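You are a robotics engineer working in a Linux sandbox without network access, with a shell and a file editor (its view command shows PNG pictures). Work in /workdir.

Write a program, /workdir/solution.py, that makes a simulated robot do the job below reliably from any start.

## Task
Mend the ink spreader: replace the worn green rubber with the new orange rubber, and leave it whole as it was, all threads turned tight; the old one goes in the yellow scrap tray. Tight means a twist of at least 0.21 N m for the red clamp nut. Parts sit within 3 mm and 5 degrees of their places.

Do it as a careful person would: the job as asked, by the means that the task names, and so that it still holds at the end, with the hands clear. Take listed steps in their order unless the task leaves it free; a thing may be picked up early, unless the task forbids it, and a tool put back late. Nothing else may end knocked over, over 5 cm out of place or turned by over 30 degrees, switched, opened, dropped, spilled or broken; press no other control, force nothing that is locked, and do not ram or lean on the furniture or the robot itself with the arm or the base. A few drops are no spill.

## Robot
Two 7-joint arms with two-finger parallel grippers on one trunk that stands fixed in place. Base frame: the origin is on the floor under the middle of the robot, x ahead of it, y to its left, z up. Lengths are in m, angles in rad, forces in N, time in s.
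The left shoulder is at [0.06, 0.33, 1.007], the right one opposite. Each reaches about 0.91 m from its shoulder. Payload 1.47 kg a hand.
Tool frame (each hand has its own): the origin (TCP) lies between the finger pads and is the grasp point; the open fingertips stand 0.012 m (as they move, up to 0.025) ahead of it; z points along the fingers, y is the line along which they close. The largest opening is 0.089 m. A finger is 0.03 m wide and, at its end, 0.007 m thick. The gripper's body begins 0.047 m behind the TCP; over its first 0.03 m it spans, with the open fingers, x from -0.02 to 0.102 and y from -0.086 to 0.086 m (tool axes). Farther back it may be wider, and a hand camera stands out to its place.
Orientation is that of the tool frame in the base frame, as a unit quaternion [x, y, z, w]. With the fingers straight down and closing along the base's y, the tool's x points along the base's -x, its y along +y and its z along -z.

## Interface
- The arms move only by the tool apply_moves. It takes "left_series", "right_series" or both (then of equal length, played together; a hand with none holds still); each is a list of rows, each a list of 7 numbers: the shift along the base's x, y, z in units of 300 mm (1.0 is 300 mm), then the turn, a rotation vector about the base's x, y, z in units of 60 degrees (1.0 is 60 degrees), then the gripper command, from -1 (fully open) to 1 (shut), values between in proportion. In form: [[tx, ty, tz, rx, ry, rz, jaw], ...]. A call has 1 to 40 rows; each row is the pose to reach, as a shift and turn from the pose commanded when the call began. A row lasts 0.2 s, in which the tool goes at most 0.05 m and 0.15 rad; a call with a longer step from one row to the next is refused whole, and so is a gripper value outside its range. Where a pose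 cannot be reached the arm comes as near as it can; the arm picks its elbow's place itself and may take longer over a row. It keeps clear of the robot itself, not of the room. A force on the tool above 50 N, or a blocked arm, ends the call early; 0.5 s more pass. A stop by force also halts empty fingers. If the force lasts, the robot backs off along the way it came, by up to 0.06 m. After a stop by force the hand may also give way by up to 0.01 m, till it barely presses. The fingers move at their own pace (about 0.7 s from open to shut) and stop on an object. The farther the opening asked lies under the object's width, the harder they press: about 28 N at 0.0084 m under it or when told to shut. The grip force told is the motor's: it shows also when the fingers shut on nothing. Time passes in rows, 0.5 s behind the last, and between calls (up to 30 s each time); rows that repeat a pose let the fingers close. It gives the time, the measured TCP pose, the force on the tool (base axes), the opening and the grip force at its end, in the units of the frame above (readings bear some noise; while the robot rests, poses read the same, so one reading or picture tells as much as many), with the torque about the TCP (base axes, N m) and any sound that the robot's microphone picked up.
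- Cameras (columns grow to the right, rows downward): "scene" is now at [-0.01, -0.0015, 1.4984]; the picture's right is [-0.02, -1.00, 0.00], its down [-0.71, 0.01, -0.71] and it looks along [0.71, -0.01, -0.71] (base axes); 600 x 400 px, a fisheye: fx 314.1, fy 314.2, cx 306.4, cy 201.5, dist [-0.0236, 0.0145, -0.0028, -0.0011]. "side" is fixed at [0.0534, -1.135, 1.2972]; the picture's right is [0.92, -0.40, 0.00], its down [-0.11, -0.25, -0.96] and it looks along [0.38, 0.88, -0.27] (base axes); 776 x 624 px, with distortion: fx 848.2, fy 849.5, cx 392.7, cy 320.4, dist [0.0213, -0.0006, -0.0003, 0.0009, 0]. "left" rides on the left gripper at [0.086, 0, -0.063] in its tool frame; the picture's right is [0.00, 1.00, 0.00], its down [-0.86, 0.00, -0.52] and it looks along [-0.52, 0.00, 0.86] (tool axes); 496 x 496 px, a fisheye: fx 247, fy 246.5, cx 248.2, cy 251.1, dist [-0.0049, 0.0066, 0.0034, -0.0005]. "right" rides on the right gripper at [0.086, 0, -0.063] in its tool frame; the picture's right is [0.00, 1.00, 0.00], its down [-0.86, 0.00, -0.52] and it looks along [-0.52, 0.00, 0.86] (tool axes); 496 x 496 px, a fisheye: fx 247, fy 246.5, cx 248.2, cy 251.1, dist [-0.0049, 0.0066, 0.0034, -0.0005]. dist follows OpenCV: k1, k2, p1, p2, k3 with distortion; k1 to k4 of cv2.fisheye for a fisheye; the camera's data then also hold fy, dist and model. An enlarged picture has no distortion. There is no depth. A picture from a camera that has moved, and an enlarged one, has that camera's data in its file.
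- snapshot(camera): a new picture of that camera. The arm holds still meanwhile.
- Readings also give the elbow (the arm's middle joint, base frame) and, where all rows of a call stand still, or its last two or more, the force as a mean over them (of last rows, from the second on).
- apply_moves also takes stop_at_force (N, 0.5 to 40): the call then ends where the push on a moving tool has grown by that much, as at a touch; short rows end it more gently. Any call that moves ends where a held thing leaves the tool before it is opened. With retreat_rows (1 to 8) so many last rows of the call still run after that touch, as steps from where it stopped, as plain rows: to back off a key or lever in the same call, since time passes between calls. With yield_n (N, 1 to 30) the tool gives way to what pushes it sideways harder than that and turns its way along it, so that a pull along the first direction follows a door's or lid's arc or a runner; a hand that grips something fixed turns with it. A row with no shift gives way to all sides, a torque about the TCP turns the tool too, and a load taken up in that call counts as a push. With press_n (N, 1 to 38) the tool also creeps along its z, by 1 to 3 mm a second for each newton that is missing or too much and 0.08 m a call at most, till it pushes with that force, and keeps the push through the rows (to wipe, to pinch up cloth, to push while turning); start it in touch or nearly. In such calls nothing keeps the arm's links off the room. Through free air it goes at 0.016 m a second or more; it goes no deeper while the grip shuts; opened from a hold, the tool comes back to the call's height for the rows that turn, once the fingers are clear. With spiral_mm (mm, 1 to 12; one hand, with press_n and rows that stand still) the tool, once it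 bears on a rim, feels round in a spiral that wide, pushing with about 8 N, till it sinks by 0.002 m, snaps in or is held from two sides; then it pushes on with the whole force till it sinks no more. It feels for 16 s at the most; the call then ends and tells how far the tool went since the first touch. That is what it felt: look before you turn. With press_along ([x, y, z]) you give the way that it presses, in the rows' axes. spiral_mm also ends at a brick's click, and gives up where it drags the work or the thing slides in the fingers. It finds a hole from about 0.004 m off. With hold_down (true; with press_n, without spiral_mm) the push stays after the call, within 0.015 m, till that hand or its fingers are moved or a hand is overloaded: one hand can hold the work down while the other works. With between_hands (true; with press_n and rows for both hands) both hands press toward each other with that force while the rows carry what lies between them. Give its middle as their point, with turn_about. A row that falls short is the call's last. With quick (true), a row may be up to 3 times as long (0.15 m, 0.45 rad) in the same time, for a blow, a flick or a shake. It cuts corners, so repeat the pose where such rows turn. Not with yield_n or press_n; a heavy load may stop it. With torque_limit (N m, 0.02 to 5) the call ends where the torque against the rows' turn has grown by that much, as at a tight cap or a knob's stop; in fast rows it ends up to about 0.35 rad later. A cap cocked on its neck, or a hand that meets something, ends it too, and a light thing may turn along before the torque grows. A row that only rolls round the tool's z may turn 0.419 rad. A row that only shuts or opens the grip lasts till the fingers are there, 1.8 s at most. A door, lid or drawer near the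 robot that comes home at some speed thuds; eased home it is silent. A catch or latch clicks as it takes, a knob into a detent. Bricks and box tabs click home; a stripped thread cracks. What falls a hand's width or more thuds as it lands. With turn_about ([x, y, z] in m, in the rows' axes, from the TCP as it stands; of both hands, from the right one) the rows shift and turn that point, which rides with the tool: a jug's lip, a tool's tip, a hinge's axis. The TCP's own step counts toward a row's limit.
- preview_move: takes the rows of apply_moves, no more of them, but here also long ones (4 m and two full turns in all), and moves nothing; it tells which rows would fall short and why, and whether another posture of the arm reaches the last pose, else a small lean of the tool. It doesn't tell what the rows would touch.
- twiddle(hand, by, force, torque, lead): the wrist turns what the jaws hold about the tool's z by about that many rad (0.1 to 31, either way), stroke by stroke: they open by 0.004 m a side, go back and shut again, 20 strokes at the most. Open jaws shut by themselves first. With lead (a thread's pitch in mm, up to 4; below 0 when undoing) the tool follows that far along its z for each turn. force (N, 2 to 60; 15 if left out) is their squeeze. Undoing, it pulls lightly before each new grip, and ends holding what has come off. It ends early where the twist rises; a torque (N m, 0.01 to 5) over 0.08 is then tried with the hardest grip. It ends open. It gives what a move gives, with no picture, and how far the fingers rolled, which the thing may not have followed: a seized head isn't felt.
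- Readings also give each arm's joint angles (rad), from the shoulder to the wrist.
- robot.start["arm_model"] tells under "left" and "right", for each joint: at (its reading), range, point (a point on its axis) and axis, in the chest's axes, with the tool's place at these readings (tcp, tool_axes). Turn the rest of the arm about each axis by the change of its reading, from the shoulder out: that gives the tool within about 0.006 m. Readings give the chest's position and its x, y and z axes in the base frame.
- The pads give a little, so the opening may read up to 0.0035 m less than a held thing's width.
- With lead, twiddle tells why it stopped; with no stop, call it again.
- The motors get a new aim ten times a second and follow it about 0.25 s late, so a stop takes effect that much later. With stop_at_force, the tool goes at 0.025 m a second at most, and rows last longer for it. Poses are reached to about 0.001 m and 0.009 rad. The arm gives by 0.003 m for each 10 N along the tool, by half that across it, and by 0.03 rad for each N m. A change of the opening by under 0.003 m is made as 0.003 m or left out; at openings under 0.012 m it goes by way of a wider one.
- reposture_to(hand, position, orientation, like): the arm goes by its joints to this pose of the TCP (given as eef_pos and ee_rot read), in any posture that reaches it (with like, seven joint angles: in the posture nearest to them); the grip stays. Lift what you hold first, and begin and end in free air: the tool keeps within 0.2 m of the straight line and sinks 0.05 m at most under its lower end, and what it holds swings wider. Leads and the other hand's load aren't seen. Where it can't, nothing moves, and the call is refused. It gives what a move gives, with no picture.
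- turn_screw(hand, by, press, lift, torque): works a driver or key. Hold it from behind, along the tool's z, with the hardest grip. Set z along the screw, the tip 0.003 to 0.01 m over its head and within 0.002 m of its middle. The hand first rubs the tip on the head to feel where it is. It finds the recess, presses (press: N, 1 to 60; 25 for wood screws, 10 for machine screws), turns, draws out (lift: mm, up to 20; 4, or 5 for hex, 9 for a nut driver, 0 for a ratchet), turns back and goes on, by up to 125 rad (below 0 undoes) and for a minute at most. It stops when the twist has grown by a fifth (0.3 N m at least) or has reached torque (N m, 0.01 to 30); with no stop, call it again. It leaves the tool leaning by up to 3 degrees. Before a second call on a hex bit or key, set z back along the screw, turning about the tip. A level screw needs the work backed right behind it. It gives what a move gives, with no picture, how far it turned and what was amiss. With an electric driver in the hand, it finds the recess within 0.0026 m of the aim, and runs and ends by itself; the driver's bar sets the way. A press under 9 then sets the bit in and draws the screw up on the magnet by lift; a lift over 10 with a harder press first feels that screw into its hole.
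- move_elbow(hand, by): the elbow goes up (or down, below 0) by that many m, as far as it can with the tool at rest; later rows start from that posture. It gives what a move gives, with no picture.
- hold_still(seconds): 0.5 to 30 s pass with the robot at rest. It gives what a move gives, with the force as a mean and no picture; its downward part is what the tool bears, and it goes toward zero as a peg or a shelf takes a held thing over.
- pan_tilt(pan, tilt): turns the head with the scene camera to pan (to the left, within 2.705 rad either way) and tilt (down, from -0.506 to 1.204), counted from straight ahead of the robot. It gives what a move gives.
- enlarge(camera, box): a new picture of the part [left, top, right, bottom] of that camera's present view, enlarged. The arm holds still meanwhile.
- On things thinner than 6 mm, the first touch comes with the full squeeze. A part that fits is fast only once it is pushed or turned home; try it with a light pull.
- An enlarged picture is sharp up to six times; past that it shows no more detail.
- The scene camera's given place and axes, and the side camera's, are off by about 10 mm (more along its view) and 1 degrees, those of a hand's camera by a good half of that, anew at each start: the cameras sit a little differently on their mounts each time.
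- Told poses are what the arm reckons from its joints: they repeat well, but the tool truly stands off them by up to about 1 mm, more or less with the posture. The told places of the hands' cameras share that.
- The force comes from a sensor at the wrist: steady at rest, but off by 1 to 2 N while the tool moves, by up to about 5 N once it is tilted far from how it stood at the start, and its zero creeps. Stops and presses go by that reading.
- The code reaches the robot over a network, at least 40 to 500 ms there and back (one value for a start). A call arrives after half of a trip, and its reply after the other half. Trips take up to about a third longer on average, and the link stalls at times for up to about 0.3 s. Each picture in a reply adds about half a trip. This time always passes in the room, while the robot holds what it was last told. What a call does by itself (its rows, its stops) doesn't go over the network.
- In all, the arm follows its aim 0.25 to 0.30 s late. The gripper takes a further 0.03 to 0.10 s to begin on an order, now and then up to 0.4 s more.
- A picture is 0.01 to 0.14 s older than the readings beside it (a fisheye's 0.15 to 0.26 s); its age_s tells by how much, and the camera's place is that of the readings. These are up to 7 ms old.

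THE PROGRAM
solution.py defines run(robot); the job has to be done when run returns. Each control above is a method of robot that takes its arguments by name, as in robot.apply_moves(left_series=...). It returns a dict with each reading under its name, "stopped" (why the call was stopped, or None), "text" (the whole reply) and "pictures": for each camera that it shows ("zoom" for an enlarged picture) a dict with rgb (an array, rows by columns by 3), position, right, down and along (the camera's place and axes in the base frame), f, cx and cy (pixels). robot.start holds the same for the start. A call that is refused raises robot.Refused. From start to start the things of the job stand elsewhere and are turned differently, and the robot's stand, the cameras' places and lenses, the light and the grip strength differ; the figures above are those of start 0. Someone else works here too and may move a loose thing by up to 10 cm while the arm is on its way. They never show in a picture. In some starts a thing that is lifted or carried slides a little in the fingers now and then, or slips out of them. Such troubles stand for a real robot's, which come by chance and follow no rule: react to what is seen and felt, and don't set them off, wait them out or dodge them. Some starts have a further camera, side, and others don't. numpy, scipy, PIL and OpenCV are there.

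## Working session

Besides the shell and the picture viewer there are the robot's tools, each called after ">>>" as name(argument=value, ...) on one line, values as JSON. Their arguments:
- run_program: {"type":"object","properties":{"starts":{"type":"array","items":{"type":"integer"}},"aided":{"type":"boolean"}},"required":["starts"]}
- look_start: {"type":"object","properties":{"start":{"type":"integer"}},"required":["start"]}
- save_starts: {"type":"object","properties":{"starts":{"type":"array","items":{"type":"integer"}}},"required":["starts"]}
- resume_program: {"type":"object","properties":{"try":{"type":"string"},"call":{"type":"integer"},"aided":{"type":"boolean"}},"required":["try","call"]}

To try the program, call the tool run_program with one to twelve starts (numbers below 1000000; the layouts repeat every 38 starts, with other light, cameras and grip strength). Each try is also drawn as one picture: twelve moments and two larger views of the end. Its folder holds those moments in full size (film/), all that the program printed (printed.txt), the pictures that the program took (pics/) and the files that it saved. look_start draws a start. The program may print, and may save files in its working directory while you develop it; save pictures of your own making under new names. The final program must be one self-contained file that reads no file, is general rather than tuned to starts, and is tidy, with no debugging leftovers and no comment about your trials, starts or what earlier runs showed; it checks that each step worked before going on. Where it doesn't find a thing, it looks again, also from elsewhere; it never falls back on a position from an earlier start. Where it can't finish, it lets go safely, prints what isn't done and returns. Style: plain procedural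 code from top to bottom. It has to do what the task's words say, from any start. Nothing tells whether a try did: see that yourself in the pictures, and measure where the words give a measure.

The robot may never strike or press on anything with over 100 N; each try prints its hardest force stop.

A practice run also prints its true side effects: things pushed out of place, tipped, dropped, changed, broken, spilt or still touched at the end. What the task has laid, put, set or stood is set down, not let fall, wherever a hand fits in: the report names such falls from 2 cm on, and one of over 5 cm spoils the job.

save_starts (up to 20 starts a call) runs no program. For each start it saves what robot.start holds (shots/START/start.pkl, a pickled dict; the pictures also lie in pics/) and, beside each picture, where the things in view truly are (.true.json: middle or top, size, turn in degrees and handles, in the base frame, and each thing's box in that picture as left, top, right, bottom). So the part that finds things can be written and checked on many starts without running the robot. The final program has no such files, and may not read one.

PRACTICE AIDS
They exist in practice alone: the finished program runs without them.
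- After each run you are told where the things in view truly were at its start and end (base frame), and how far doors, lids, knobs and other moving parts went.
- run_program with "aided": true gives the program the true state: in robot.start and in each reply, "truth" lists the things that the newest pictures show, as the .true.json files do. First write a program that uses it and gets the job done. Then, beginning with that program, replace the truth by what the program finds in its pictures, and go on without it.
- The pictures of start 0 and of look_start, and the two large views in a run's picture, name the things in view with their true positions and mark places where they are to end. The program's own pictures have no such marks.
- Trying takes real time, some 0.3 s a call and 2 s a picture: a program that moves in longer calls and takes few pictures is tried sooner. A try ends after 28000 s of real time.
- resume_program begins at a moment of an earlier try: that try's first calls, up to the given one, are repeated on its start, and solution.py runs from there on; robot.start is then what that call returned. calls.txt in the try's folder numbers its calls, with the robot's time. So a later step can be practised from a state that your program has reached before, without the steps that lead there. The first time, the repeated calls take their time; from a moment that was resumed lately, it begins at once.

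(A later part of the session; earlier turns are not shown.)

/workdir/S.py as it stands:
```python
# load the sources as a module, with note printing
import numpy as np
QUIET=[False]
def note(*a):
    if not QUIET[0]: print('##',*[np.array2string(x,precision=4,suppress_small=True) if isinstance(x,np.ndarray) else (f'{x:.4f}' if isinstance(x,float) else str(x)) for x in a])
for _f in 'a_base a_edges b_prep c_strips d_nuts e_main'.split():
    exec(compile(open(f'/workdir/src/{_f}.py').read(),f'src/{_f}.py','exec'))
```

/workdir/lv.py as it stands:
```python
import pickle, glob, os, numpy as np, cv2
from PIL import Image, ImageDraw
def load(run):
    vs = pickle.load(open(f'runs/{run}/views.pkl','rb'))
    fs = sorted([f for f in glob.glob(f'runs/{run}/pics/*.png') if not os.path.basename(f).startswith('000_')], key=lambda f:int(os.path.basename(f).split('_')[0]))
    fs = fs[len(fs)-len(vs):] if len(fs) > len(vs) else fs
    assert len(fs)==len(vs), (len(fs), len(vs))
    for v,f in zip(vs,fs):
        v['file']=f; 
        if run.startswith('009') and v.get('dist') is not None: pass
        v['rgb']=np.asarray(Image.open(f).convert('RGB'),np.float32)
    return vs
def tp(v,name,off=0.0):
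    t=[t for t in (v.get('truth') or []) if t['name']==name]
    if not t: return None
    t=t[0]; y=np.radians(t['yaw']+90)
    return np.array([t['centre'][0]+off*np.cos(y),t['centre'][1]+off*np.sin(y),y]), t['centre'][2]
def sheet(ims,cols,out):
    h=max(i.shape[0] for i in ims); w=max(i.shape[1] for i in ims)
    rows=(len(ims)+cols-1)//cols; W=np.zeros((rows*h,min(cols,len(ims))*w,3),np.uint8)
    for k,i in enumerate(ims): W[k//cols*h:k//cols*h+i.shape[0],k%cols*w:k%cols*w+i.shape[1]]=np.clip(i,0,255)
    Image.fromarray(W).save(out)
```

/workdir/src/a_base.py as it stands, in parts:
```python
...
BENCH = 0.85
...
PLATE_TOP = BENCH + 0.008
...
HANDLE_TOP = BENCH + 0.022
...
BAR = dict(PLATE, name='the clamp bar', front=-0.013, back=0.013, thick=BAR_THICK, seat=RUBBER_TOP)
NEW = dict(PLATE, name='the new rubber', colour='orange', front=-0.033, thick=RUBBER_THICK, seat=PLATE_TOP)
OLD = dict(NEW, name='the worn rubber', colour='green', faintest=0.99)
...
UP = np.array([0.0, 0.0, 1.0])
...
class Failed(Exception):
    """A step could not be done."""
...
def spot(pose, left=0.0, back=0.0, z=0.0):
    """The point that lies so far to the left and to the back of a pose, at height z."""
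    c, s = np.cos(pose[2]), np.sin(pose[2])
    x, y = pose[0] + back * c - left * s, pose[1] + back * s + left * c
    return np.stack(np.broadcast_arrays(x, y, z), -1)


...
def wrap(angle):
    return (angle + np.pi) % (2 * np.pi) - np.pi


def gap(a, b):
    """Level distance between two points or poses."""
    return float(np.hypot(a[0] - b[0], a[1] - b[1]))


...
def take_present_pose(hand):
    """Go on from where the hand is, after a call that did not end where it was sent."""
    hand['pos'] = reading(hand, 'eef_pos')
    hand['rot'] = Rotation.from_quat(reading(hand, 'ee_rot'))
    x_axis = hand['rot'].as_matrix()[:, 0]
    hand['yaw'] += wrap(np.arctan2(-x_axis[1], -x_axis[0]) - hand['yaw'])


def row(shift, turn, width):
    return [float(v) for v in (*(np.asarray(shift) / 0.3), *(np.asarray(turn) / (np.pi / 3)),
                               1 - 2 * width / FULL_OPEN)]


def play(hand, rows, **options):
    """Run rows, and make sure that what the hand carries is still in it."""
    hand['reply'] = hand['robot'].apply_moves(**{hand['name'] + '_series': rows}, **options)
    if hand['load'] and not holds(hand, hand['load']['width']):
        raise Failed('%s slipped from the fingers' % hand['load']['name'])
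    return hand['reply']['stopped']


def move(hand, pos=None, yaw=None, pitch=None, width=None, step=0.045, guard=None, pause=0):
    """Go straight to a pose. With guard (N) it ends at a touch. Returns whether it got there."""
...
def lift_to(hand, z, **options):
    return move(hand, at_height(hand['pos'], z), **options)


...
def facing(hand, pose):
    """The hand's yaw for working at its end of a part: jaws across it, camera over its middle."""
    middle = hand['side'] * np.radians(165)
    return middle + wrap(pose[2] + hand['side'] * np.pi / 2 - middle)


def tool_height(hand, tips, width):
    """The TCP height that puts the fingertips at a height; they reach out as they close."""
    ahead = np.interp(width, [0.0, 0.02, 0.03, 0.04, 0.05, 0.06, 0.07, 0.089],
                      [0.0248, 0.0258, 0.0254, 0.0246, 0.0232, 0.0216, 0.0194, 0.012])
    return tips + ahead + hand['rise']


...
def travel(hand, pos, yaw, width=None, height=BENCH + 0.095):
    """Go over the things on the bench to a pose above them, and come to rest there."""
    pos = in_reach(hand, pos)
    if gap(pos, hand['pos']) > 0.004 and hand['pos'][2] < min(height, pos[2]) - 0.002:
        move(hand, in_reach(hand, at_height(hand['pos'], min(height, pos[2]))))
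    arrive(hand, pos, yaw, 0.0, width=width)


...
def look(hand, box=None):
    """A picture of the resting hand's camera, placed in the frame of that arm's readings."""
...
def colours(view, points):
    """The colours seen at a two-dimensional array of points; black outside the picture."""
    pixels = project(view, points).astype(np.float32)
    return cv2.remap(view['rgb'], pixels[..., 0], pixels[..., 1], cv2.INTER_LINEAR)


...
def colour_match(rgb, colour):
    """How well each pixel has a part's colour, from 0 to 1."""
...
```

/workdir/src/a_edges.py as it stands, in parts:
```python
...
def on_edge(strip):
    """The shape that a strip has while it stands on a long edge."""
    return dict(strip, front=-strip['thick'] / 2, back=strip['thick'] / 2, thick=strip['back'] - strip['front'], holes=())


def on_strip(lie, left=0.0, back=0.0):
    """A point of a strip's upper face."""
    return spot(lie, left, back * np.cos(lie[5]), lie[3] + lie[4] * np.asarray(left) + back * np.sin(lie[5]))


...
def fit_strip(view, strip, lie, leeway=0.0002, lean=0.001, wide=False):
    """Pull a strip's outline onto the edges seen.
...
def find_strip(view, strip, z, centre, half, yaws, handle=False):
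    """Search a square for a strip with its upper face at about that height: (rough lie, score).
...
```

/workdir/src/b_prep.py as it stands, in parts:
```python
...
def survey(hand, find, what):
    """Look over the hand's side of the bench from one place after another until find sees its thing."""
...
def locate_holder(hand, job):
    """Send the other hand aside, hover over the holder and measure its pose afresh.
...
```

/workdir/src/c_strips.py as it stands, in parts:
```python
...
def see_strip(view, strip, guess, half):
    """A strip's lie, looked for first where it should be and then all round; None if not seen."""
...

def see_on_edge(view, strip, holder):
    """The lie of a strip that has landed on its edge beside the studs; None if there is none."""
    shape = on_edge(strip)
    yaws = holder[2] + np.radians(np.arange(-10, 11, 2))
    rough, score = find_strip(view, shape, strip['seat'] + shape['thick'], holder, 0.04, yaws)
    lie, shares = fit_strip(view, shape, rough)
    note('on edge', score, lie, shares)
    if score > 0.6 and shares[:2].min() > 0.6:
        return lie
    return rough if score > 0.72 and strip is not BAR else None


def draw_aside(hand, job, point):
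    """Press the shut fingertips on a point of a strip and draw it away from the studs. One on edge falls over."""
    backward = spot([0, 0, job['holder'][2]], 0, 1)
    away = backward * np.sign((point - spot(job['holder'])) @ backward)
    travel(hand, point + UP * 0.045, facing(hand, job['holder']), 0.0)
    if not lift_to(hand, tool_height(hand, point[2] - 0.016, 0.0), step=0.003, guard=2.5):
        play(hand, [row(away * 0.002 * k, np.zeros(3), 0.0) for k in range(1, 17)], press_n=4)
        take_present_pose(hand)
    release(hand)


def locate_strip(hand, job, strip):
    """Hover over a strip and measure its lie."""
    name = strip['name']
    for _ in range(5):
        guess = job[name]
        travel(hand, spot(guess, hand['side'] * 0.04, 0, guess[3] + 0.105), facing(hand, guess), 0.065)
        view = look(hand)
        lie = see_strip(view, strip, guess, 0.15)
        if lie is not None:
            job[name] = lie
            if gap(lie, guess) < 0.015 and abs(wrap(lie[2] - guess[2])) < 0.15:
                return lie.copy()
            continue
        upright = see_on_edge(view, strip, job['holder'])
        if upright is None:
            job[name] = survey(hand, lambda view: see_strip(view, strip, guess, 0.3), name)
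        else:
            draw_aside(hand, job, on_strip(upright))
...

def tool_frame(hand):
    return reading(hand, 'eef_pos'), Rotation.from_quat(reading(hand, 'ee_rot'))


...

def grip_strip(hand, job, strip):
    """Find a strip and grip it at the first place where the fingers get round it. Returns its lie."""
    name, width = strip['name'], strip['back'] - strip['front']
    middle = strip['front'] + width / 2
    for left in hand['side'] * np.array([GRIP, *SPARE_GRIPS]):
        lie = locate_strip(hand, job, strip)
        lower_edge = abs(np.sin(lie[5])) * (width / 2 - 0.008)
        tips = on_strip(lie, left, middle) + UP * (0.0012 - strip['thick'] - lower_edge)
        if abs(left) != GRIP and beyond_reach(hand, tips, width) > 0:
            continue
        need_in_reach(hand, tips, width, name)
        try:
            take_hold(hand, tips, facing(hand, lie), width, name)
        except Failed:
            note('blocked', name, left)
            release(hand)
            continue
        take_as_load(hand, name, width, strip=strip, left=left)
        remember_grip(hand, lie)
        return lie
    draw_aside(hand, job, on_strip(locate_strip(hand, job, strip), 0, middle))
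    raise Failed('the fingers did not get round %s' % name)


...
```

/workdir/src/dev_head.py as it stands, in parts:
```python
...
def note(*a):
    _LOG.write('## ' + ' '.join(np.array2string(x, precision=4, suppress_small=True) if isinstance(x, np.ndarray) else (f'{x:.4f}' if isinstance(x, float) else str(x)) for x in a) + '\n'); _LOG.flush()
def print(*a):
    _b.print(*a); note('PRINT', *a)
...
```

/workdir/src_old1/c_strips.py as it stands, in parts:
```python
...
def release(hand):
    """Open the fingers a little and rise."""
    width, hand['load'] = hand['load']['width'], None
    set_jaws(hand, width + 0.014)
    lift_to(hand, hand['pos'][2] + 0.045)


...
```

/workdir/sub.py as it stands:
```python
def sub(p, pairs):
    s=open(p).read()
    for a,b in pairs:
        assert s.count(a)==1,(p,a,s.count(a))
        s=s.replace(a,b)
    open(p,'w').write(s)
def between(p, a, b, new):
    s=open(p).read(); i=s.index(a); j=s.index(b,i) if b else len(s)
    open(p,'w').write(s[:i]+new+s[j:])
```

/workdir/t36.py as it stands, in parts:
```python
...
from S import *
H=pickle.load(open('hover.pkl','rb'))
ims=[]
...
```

View /workdir/viz/lean.png

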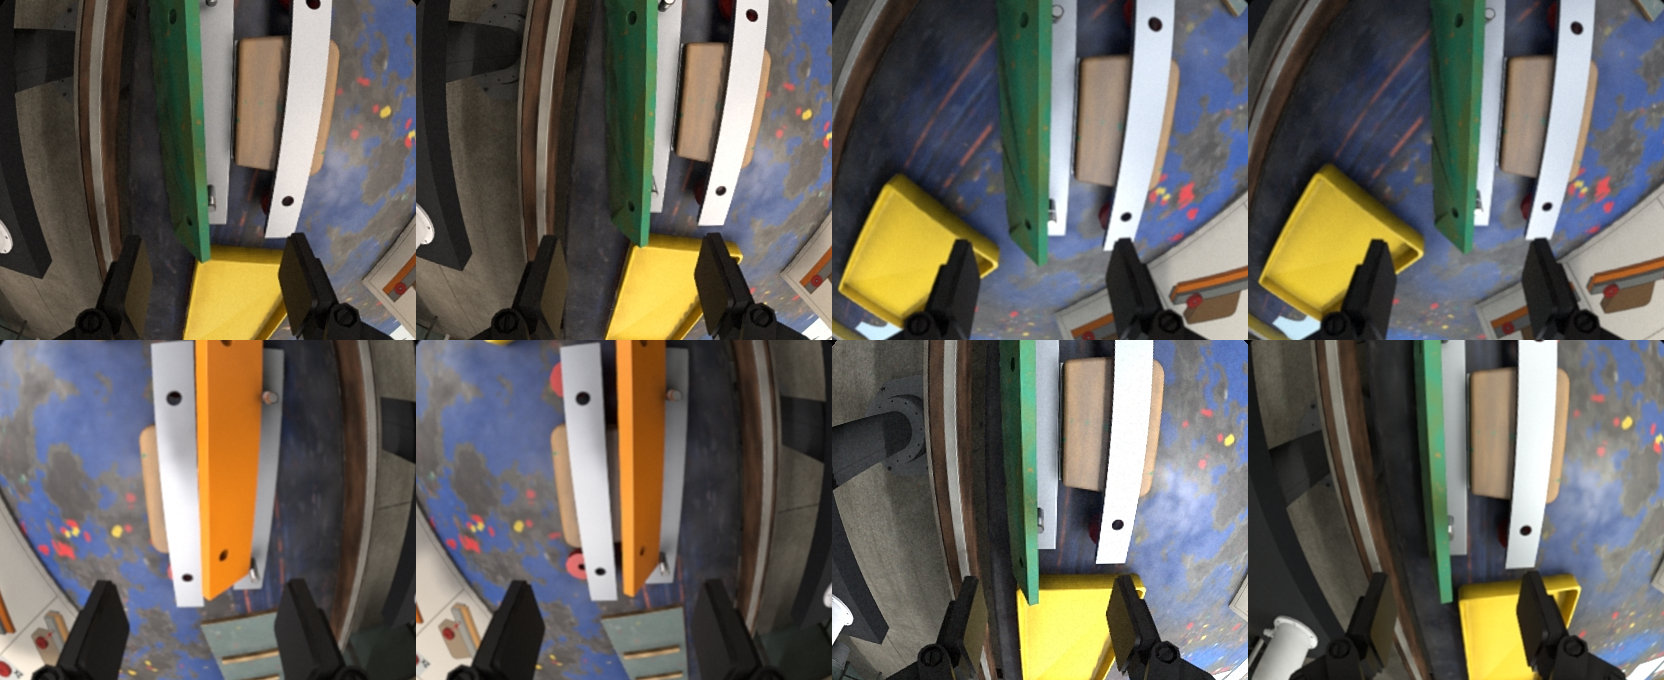

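```bash
cd /workdir; grep -n '## ' runs/033_start832/log.txt | sed -n '/worn rubber in/,$p' | cut -c1-200 | head -40; cat > t37.py <<'E'
import pickle,numpy as np,sys
from multiprocessing import Pool
from lv import *
import S
from S import *
S.QUIET[0]=True
H=pickle.load(open('hover.pkl','rb'))
def f(n):
    o=H[n]; v=dict(o['view']); v['rgb']=np.asarray(Image.open(v['file']).convert('RGB'),np.float32)
    strip={'old':OLD,'new':NEW}[o['k']]; h=o['holder']
    t=min(o['t']['tilt'],180-o['t']['tilt']); c=np.array(o['t']['centre']); d=c[:2]-h[:2]
    back=d@[np.cos(h[2]),np.sin(h[2])]; left=d@[-np.sin(h[2]),np.cos(h[2])]
    if abs(back)>0.05 or abs(left)>0.06: return
    cam=v['place'][:2]-h[:2]; cb=cam@[np.cos(h[2]),np.sin(h[2])]
    backs=np.arange(-0.09,0.07,0.001)
    m=colour_match(colours(v,spot(h,np.linspace(-0.04,0.04,20)[:,None],backs,0.875)),strip['colour']).mean(0)
    on=backs[m>0.5]
    return '%3d %s %s tilt %2d back %.3f left %.3f z %.3f cam %.3f | band %s width %d'%(n,o['run'],o['k'],t,back,left,c[2],cb,(on.min().round(3),on.max().round(3)) if len(on) else None,m.sum())
with Pool(4) as p:
    for r in p.map(f,[n for n,o in enumerate(H) if o['k']!='bar']):
        if r: print(r.replace('np.float64',''))
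E
python3 t37.py | sort -k5,5n | awk '{print}' | tail -75; nproc
```

```text
236:## STEP put the worn rubber in the scrap tray 188 362.4000
241:## tray [ 0.506  -0.29   -0.0436] 0.8223
244:## tray [ 0.504  -0.292  -0.0436] 0.8253
247:## see the worn rubber 0.7393 [ 0.5248 -0.0224  0.7224  0.8666  0.0001 -0.    ] [0.9028 0.8333 1.     0.9167 0.25   0.9167]
254:## grip [ 0.501  -0.0156  2.0361  0.9521 -3.8301  0.0686] [0.5833 0.7361    nan 0.7778    nan 0.5417]
261:## grip [-1.6764  0.0434  2.2285 -0.5719  2.3386  0.082 ] [0.5139 0.7639    nan 0.8889    nan 1.    ]
263:## FUZZ drop the worn rubber 0.0339
265:## PRINT Trouble: the worn rubber slipped from the fingers.
273:## tray [ 0.504  -0.292  -0.0436] 0.8278
276:## on edge 0.5984 [ 0.5243 -0.0309  0.7151  0.9068 -0.0004 -0.    ] [0.375  0.1111 0.8611 0.8333]
279:## see the worn rubber 0.6637 [ 0.5207 -0.0324  0.7276  0.8667  0.0002 -0.0001] [0.6944 0.6806 0.5278 0.3889 0.4167 0.8333]
280:## see the worn rubber 0.6617 [ 0.5172 -0.0355  0.7375  0.8776  0.0421  0.87  ] [0.6667 0.25   0.7222 0.7778 0.5417 0.8333]
281:## see the worn rubber 0.6767 [ 0.524  -0.0311  0.7245  0.859  -0.     -0.    ] [0.8333 0.8333 0.4722 0.4167 0.4167 0.625 ]
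282:## see the worn rubber 0.6570 [ 0.5148 -0.0377  0.7374  0.8798  0.0256  0.9441] [0.875  0.875  0.8889 0.9167 0.7917 0.4583]
285:## on edge 0.5999 [ 0.4735  0.0262  0.7227  0.906   0.     -0.    ] [0.6944 0.1806    nan 0.5556]
288:## see the worn rubber 0.6482 [ 0.5179 -0.0354  0.7417  0.8775  0.0498  0.8439] [0.6806 0.375  0.8333 0.9167 0.625  0.8333]
289:## see the worn rubber 0.6434 [ 0.5179 -0.0354  0.7433  0.8772  0.0534  0.8543] [0.6389 0.2639 0.8611 0.9444 0.5417 0.9167]
290:## see the worn rubber 0.6775 [ 0.5178 -0.0354  0.7418  0.8774  0.0489  0.8494] [0.6667 0.2778 0.8333 0.8611 0.6667 0.9167]
291:## see the worn rubber 0.6613 [ 0.5147 -0.0376  0.7345  0.8802  0.0202  0.949 ] [0.8333 0.9028 0.8056 1.     0.6667 0.3333]
294:## on edge 0.6093 [ 0.5127 -0.0219  0.7214  0.906  -0.0001 -0.    ] [0.0417 0.3611    nan 0.3333]
297:## see the worn rubber 0.6481 [ 0.5148 -0.0374  0.7337  0.8796  0.0187  0.9555] [0.8889 0.9028 0.7778 0.9444 0.7083 0.25  ]
298:## see the worn rubber 0.6398 [ 0.5178 -0.0351  0.7373  0.8781  0.0432  0.8171] [0.6944 0.5278 0.7778 0.9167 0.4583 0.875 ]
299:## see the worn rubber 0.6731 [ 0.5181 -0.0346  0.7347  0.878   0.0245  0.766 ] [0.7778 0.4167 0.6389 0.8056 0.5    0.7917]
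300:## see the worn rubber 0.6614 [ 0.5147 -0.0375  0.7331  0.88    0.0178  0.9501] [0.9028 0.9167 0.8056 0.9167 0.7917 0.4167]
303:## on edge 0.6153 [ 0.5161 -0.0231  0.7161  0.906   0.0001  0.    ] [0.4306 0.1111    nan 0.6667]
306:## see the worn rubber 0.6475 [ 0.5173 -0.0351  0.7377  0.8777  0.034   0.8653] [0.7222 0.1528 0.8056 0.75   0.4167 0.9167]
307:## see the worn rubber 0.6380 [ 0.5175 -0.035   0.7388  0.8774  0.0396  0.8676] [0.5833 0.1667 0.8889 0.6389 0.4583 0.8333]
308:## see the worn rubber 0.6784 [ 0.523  -0.032   0.6859  0.8608 -0.0875  0.8257] [0.7917 0.7639 0.5278 0.9444 0.625  0.625 ]
309:## see the worn rubber 0.6619 [ 0.5148 -0.037   0.7229  0.8799 -0.0015  0.9627] [0.625  0.9306 0.1944 1.     0.5833 0.375 ]
310:## see the worn rubber 0.6208 [ 0.5144 -0.0357  0.7215  0.889  -0.0002  0.    ] [0.6944 0.6944 0.6667 0.3333 0.5417 0.3333]
315:## see the worn rubber 0.6026 [ 0.518  -0.0337  0.7496  0.878   0.0366  0.8046] [0.8194 0.5139 0.6944 0.9444 0.4583 0.5833]
316:## see the worn rubber 0.6026 [ 0.5176 -0.0339  0.7425  0.879   0.0273  0.7911] [0.7639 0.7222 0.8333 0.9444 0.5417 0.5417]
317:## see the worn rubber 0.5880 [ 0.5181 -0.0336  0.7494  0.8782  0.0362  0.7923] [0.7361 0.7361 0.6944 0.9444 0.5833 0.5417]
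318:## see the worn rubber 0.5893 [ 0.517  -0.0342  0.7327  0.8797  0.0148  0.786 ] [0.7639 0.6389 0.6389 0.9722 0.375  0.375 ]
319:## see the worn rubber 0.5926 [ 0.5168 -0.0344  0.7313  0.8801  0.0132  0.7928] [0.8056 0.6944 0.6944 0.9722 0.375  0.4167]
322:## on edge 0.6043 [ 0.4622  0.0396  0.7235  0.906  -0.      0.    ] [0.5833 0.0139    nan 0.2222]
325:## see the worn rubber 0.6483 [ 0.5152 -0.0374  0.7386  0.8797  0.0295  0.9434] [0.8056 0.9306 0.8056 1.     0.8333 0.375 ]
326:## PRINT Trouble: the worn rubber cannot be measured.
330:## tray [ 0.504  -0.29   -0.0436] 0.8307
333:## on edge 0.6125 [ 0.521  -0.0291  0.7141  0.9059  0.0002  0.    ] [0.1111 0.0833 0.25   0.8611]
183 028_start802 new tilt  0 back -0.040 left -0.037 z 0.854 cam -0.039 | band ((-0.061), (0.019)) width 51
184 028_start802 new tilt  0 back -0.039 left -0.038 z 0.854 cam -0.038 | band ((-0.061), (0.019)) width 50
185 028_start802 new tilt  0 back -0.039 left -0.038 z 0.854 cam -0.029 | band ((-0.06), (0.018)) width 50
192 029_start802 new tilt  0 back -0.040 left -0.037 z 0.854 cam -0.039 | band ((-0.061), (0.019)) width 51
193 029_start802 new tilt  0 back -0.040 left -0.037 z 0.854 cam -0.029 | band ((-0.061), (0.019)) width 51
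211 032_start812 old tilt  0 back -0.010 left -0.000 z 0.862 cam -0.003 | band ((-0.034), (0.014)) width 48
220 032_start813 old tilt  0 back -0.009 left -0.000 z 0.862 cam 0.007 | band ((-0.03), (0.016)) width 46
221 032_start813 old tilt  0 back -0.009 left -0.001 z 0.862 cam -0.000 | band ((-0.031), (0.015)) width 46
228 032_start814 old tilt  0 back -0.010 left -0.000 z 0.862 cam -0.003 | band ((-0.033), (0.014)) width 48
229 032_start814 old tilt  0 back -0.008 left -0.000 z 0.862 cam -0.003 | band ((-0.031), (0.015)) width 47
236 032_start815 old tilt  0 back -0.010 left -0.001 z 0.862 cam 0.005 | band ((-0.031), (0.015)) width 47
243 032_start816 old tilt  0 back -0.010 left 0.000 z 0.862 cam 0.001 | band ((-0.032), (0.014)) width 47
246 032_start816 old tilt  0 back -0.009 left -0.000 z 0.862 cam 0.002 | band ((-0.031), (0.016)) width 46
255 032_start817 old tilt  0 back -0.010 left -0.001 z 0.862 cam 0.002 | band ((-0.033), (0.013)) width 47
262 032_start818 old tilt  0 back -0.009 left -0.000 z 0.862 cam 0.008 | band ((-0.031), (0.016)) width 47
269 032_start819 old tilt  0 back -0.009 left 0.000 z 0.862 cam -0.004 | band ((-0.034), (0.013)) width 47
273 032_start820 old tilt  0 back -0.009 left 0.000 z 0.862 cam -0.007 | band ((-0.034), (0.013)) width 47
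280 032_start821 old tilt  0 back -0.010 left 0.001 z 0.862 cam -0.001 | band ((-0.034), (0.013)) width 47
281 032_start821 old tilt  0 back -0.009 left -0.001 z 0.862 cam 0.001 | band ((-0.033), (0.014)) width 47
288 032_start822 old tilt  0 back -0.010 left 0.000 z 0.862 cam -0.004 | band ((-0.033), (0.014)) width 47
293 032_start823 old tilt  0 back -0.010 left -0.001 z 0.862 cam -0.002 | band ((-0.034), (0.013)) width 48
294 032_start823 old tilt  0 back -0.009 left -0.001 z 0.862 cam 0.001 | band ((-0.033), (0.014)) width 48
301 033_start816 old tilt  0 back -0.011 left -0.001 z 0.862 cam 0.001 | band ((-0.032), (0.014)) width 46
302 033_start816 old tilt  0 back -0.009 left -0.001 z 0.862 cam 0.001 | band ((-0.031), (0.015)) width 46
309 033_start819 old tilt  0 back -0.010 left 0.000 z 0.862 cam -0.004 | band ((-0.034), (0.013)) width 47
311 033_start819 old tilt  0 back -0.042 left -0.008 z 0.854 cam -0.001 | band ((-0.062), (-0.016)) width 46
312 033_start819 old tilt  0 back -0.042 left -0.008 z 0.854 cam -0.045 | band ((-0.065), (-0.02)) width 46
313 033_start819 old tilt  0 back -0.050 left -0.009 z 0.854 cam -0.048 | band ((-0.073), (-0.028)) width 45
314 033_start819 old tilt  0 back -0.050 left -0.009 z 0.854 cam -0.057 | band ((-0.073), (-0.029)) width 45
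316 033_start822 old tilt  0 back -0.010 left -0.000 z 0.862 cam -0.005 | band ((-0.033), (0.014)) width 48
327 033_start824 old tilt  0 back -0.009 left -0.000 z 0.862 cam -0.009 | band ((-0.032), (0.014)) width 47
336 033_start825 old tilt  0 back -0.010 left -0.000 z 0.862 cam -0.005 | band ((-0.034), (0.014)) width 48
348 033_start826 old tilt  0 back -0.010 left 0.001 z 0.862 cam 0.001 | band ((-0.033), (0.014)) width 46
349 033_start826 old tilt  0 back -0.009 left 0.000 z 0.862 cam 0.003 | band ((-0.032), (0.014)) width 45
358 033_start827 old tilt  0 back -0.010 left 0.000 z 0.862 cam 0.006 | band ((-0.033), (0.015)) width 47
368 033_start828 old tilt  0 back -0.010 left -0.001 z 0.862 cam -0.005 | band ((-0.032), (0.015)) width 47
372 033_start829 old tilt  0 back -0.009 left -0.001 z 0.862 cam -0.000 | band ((-0.033), (0.014)) width 47
382 033_start830 old tilt  0 back -0.010 left 0.000 z 0.862 cam 0.008 | band ((-0.033), (0.014)) width 48
394 033_start831 old tilt  0 back -0.010 left -0.000 z 0.862 cam -0.002 | band ((-0.034), (0.014)) width 48
396 033_start831 old tilt  0 back -0.048 left -0.013 z 0.854 cam 0.005 | band ((-0.067), (-0.022)) width 46
397 033_start831 old tilt  0 back -0.048 left -0.013 z 0.854 cam -0.056 | band ((-0.073), (-0.028)) width 46
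402 033_start832 old tilt  0 back -0.009 left -0.000 z 0.862 cam -0.001 | band ((-0.031), (0.015)) width 46
 68 025_start785 old tilt  1 back 0.025 left -0.054 z 0.878 cam 0.045 | band ((-0.016), (0.035)) width 47
 69 025_start785 old tilt  1 back 0.025 left -0.054 z 0.878 cam 0.020 | band ((-0.016), (0.036)) width 53
256 032_start817 old tilt  5 back -0.026 left -0.049 z 0.873 cam -0.012 | band ((-0.046), (0.001)) width 48
373 033_start829 old tilt  5 back -0.038 left -0.059 z 0.873 cam -0.038 | band ((-0.058), (-0.011)) width 48
318 033_start822 old tilt  9 back -0.044 left -0.032 z 0.858 cam 0.001 | band ((-0.064), (-0.017)) width 47
319 033_start822 old tilt  9 back -0.044 left -0.032 z 0.858 cam -0.049 | band ((-0.066), (-0.019)) width 48
244 032_start816 old tilt 12 back -0.010 left 0.000 z 0.873 cam 0.000 | band ((-0.034), (0.015)) width 49
245 032_start816 old tilt 12 back -0.008 left 0.001 z 0.874 cam 0.001 | band ((-0.033), (0.016)) width 49
133 026_start805 new tilt 14 back -0.039 left -0.027 z 0.867 cam -0.047 | band ((-0.064), (0.018)) width 52
134 026_start805 new tilt 14 back -0.039 left -0.027 z 0.867 cam -0.032 | band ((-0.063), (0.018)) width 53
106 026_start803 new tilt 15 back 0.034 left -0.033 z 0.881 cam 0.062 | band ((0.008), (0.058)) width 50
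107 026_start803 new tilt 15 back 0.034 left -0.033 z 0.881 cam 0.034 | band ((0.009), (0.059)) width 51
197 030_start803 new tilt 15 back 0.034 left -0.033 z 0.881 cam 0.029 | band ((0.009), (0.059)) width 51
198 030_start803 new tilt 15 back 0.034 left -0.033 z 0.881 cam 0.038 | band ((0.009), (0.059)) width 50
108 026_start803 new tilt 41 back 0.024 left -0.034 z 0.885 cam 0.040 | band ((0.004), (0.045)) width 42
109 026_start803 new tilt 41 back 0.024 left -0.034 z 0.885 cam 0.023 | band ((0.002), (0.047)) width 46
403 033_start832 old tilt 53 back -0.021 left -0.006 z 0.872 cam -0.010 | band ((-0.034), (-0.002)) width 32
404 033_start832 old tilt 53 back -0.021 left -0.006 z 0.872 cam -0.020 | band ((-0.035), (-0.002)) width 34
369 033_start828 old tilt 54 back -0.023 left -0.015 z 0.872 cam -0.004 | band ((-0.036), (-0.005)) width 30
370 033_start828 old tilt 54 back -0.023 left -0.015 z 0.872 cam -0.028 | band ((-0.038), (-0.003)) width 35
110 026_start803 new tilt 59 back 0.020 left -0.035 z 0.887 cam 0.034 | band ((0.006), (0.038)) width 33
111 026_start803 new tilt 59 back 0.020 left -0.035 z 0.887 cam 0.034 | band ((0.005), (0.038)) width 33
290 032_start822 old tilt 68 back -0.014 left -0.032 z 0.874 cam 0.001 | band ((-0.023), (-0.002)) width 23
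291 032_start822 old tilt 68 back -0.014 left -0.032 z 0.874 cam 0.001 | band ((-0.023), (-0.002)) width 23
383 033_start830 old tilt 70 back -0.011 left -0.007 z 0.882 cam -0.005 | band ((-0.022), (0.002)) width 25
289 032_start822 old tilt 72 back -0.010 left -0.032 z 0.882 cam 0.001 | band ((-0.021), (0.001)) width 23
317 033_start822 old tilt 73 back -0.011 left -0.031 z 0.882 cam 0.002 | band ((-0.021), (-0.001)) width 21
395 033_start831 old tilt 75 back -0.010 left -0.012 z 0.882 cam 0.005 | band ((-0.02), (-0.002)) width 19
310 033_start819 old tilt 79 back -0.010 left -0.008 z 0.882 cam -0.001 | band ((-0.019), (-0.002)) width 17
270 032_start819 old tilt 90 back -0.015 left -0.008 z 0.882 cam -0.001 | band ((-0.025), (-0.01)) width 16
271 032_start819 old tilt 90 back -0.015 left -0.008 z 0.882 cam -0.002 | band ((-0.025), (-0.01)) width 16
337 033_start825 old tilt 90 back -0.027 left -0.023 z 0.874 cam -0.000 | band ((-0.039), (-0.02)) width 19
384 033_start830 old tilt 90 back -0.025 left -0.007 z 0.874 cam -0.006 | band ((-0.036), (-0.019)) width 18
2
```

```bash
cd /workdir; python3 - <<'E'
from sub import *
between('src/c_strips.py','def see_on_edge','def tool_frame','''def see_on_edge(view, strip, holder):
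    """The lie of a strip that has landed on its edge beside the studs; None if there is none."""
    shape = on_edge(strip)
    yaws = holder[2] + np.radians(np.arange(-10, 11, 2))
    rough, score = find_strip(view, shape, strip['seat'] + shape['thick'], holder, 0.04, yaws)
    lie, shares = fit_strip(view, shape, rough)
    note('on edge', score, lie, shares)
    return lie if score > 0.6 and shares[:2].min() > 0.6 else None


def leans_on_studs(view, strip, holder):
    """Whether a rubber stands or leans steeply in front of the studs, and so shows as a narrow band."""
    backs = np.arange(-0.06, 0.012, 0.001)
    grid = spot(holder, np.linspace(-0.04, 0.04, 20)[:, None], backs, HANDLE_TOP)
    band = colour_match(colours(view, grid), strip['colour']).mean(0) > 0.5
    note('band', band.sum(), band[0], band[-1])
    return strip is not BAR and 8 < band.sum() < 40 and not band[0] and not band[-1]


def sweep(hand, holder, start, end, z):
    """Draw the shut fingertips across the holder's middle at a height; start and end count to its back."""
    travel(hand, spot(holder, 0, start, BENCH + 0.095), facing(hand, holder), 0.0)
    if lift_to(hand, tool_height(hand, z, 0.0), step=0.003, guard=4):
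        move(hand, spot(holder, 0, end, hand['pos'][2]), step=0.003, guard=10)
    lift_to(hand, BENCH + 0.095)


def draw_aside(hand, job, point):
    """Press the shut fingertips on a point of a strip and draw it away from the studs. One on edge falls over."""
    backward = spot([0, 0, job['holder'][2]], 0, 1)
    away = backward * np.sign((point - spot(job['holder'])) @ backward)
    travel(hand, point + UP * 0.045, facing(hand, job['holder']), 0.0)
    if not lift_to(hand, tool_height(hand, point[2] - 0.016, 0.0), step=0.003, guard=2.5):
        play(hand, [row(away * 0.002 * k, np.zeros(3), 0.0) for k in range(1, 17)], press_n=4)
        take_present_pose(hand)
    release(hand)


def locate_strip(hand, job, strip):
    """Hover over a strip and measure its lie. One that stands on its edge is first tipped over."""
    name = strip['name']
    for _ in range(5):
        guess = job[name]
        travel(hand, spot(guess, hand['side'] * 0.04, 0, guess[3] + 0.105), facing(hand, guess), 0.065)
        view = look(hand)
        lie = see_strip(view, strip, guess, 0.15)
        if (lie is None or abs(lie[5]) > 0.7) and leans_on_studs(view, strip, job['holder']):
            sweep(hand, job['holder'], 0.02, -0.042, HANDLE_TOP + 0.005)
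        elif lie is not None:
            job[name] = lie
            if gap(lie, guess) < 0.015 and abs(wrap(lie[2] - guess[2])) < 0.15:
                return lie.copy()
        elif (upright := see_on_edge(view, strip, job['holder'])) is not None:
            draw_aside(hand, job, on_strip(upright))
        else:
            job[name] = survey(hand, lambda view: see_strip(view, strip, guess, 0.3), name)
    raise Failed('%s cannot be measured' % name)


''')
sub('src/c_strips.py',[('''    draw_aside(hand, job, on_strip(locate_strip(hand, job, strip), 0, middle))
    raise Failed('the fingers did not get round %s' % name)
''','''    make_room(hand, job, on_strip(locate_strip(hand, job, strip), 0, middle))
    raise Failed('the fingers did not get round %s' % name)
'''),('''def grip_strip(hand''','''def make_room(hand, job, point):
    """Get the strip with that middle point away from the holder, or the holder away from it if it lies in front."""
    if point[2] < PLATE_TOP + 0.005 and gap(point, spot(job['holder'], 0, -0.07)) < gap(point, job['holder']) + 0.02 < 0.12:
        sweep(hand, job['holder'], 0.0, 0.028, PLATE_TOP + 0.005)
        locate_holder(hand, job)
    else:
        draw_aside(hand, job, point)


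def grip_strip(hand''')])
E
python3 --version; grep -n 'blocked\|truth: .*old\|PRINT' runs/033_start819/log.txt | sed -n 1,30p | cut -c1-200
```

```text
Python 3.13.15
5:      truth: holder [0.705, -0.053, 0.868] -58/0; new [0.662, 0.23, 0.87] -95/0; bar [0.673, -0.072, 0.871] -58/0; nut [0.636, -0.011, 0.881] -58/0; nut [0.711, -0.134, 0.881] -58/0; old [0.666, -0.
40:      truth: holder [0.628, -0.072, 0.868] -90/0; bar [0.592, -0.072, 0.871] -90/0; nut [0.592, 0.0, 0.881] -90/0; nut [0.592, -0.144, 0.881] -90/0; old [0.583, -0.072, 0.862] -90/0
116:      truth: holder [0.627, -0.073, 0.868] -91/0; bar [0.591, -0.073, 0.871] -91/0; nut [0.592, -0.001, 0.882] -8/0; nut [0.589, -0.144, 0.882] -8/0; old [0.582, -0.072, 0.862] -91/0
170:      truth: bar [0.59, -0.073, 0.871] -91/0; nut [0.653, 0.01, 0.856] -173/0; nut [0.59, -0.145, 0.882] -8/0; old [0.581, -0.073, 0.862] -91/0
223:      truth: holder [0.625, -0.075, 0.868] -90/0; bar [0.589, -0.075, 0.871] -90/0; nut [0.649, -0.16, 0.856] -33/0; old [0.58, -0.075, 0.862] -90/0
233:      truth: bar [0.588, -0.075, 0.871] -90/0; old [0.579, -0.075, 0.862] -90/0
245:## PRINT Trouble: the clamp bar slipped from the fingers.
298:      truth: old [0.579, -0.075, 0.863] -90/0
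305:      truth: holder [0.624, -0.075, 0.868] -90/0; bar [0.648, -0.075, 0.876] -90/0; old [0.579, -0.075, 0.898] -90/0
310:## PRINT Trouble: the worn rubber slipped from the fingers.
317:      truth: old [0.578, -0.083, 0.882] -90/79
330:      truth: old [0.546, -0.083, 0.854] -90/180
343:## blocked the worn rubber -0.0680
394:## blocked the worn rubber -0.0350
400:      truth: old [0.538, -0.084, 0.854] -90/180
409:## blocked the worn rubber -0.0960
420:## blocked the worn rubber 0.0960
433:## PRINT Trouble: the fingers did not get round the worn rubber.
438:      truth: old [0.544, -0.084, 0.854] -90/180
449:## blocked the worn rubber -0.0680
455:      truth: holder [0.627, -0.074, 0.868] -93/0; bar [0.651, -0.075, 0.876] -92/0
464:## blocked the worn rubber -0.0350
475:## blocked the worn rubber -0.0960
486:## blocked the worn rubber 0.0960
499:## PRINT Trouble: the fingers did not get round the worn rubber.
504:      truth: old [0.54, -0.084, 0.854] -89/180
517:## blocked the worn rubber -0.0680
531:## blocked the worn rubber -0.0350
537:      truth: old [0.541, -0.084, 0.854] -89/180
546:## blocked the worn rubber -0.0960
```

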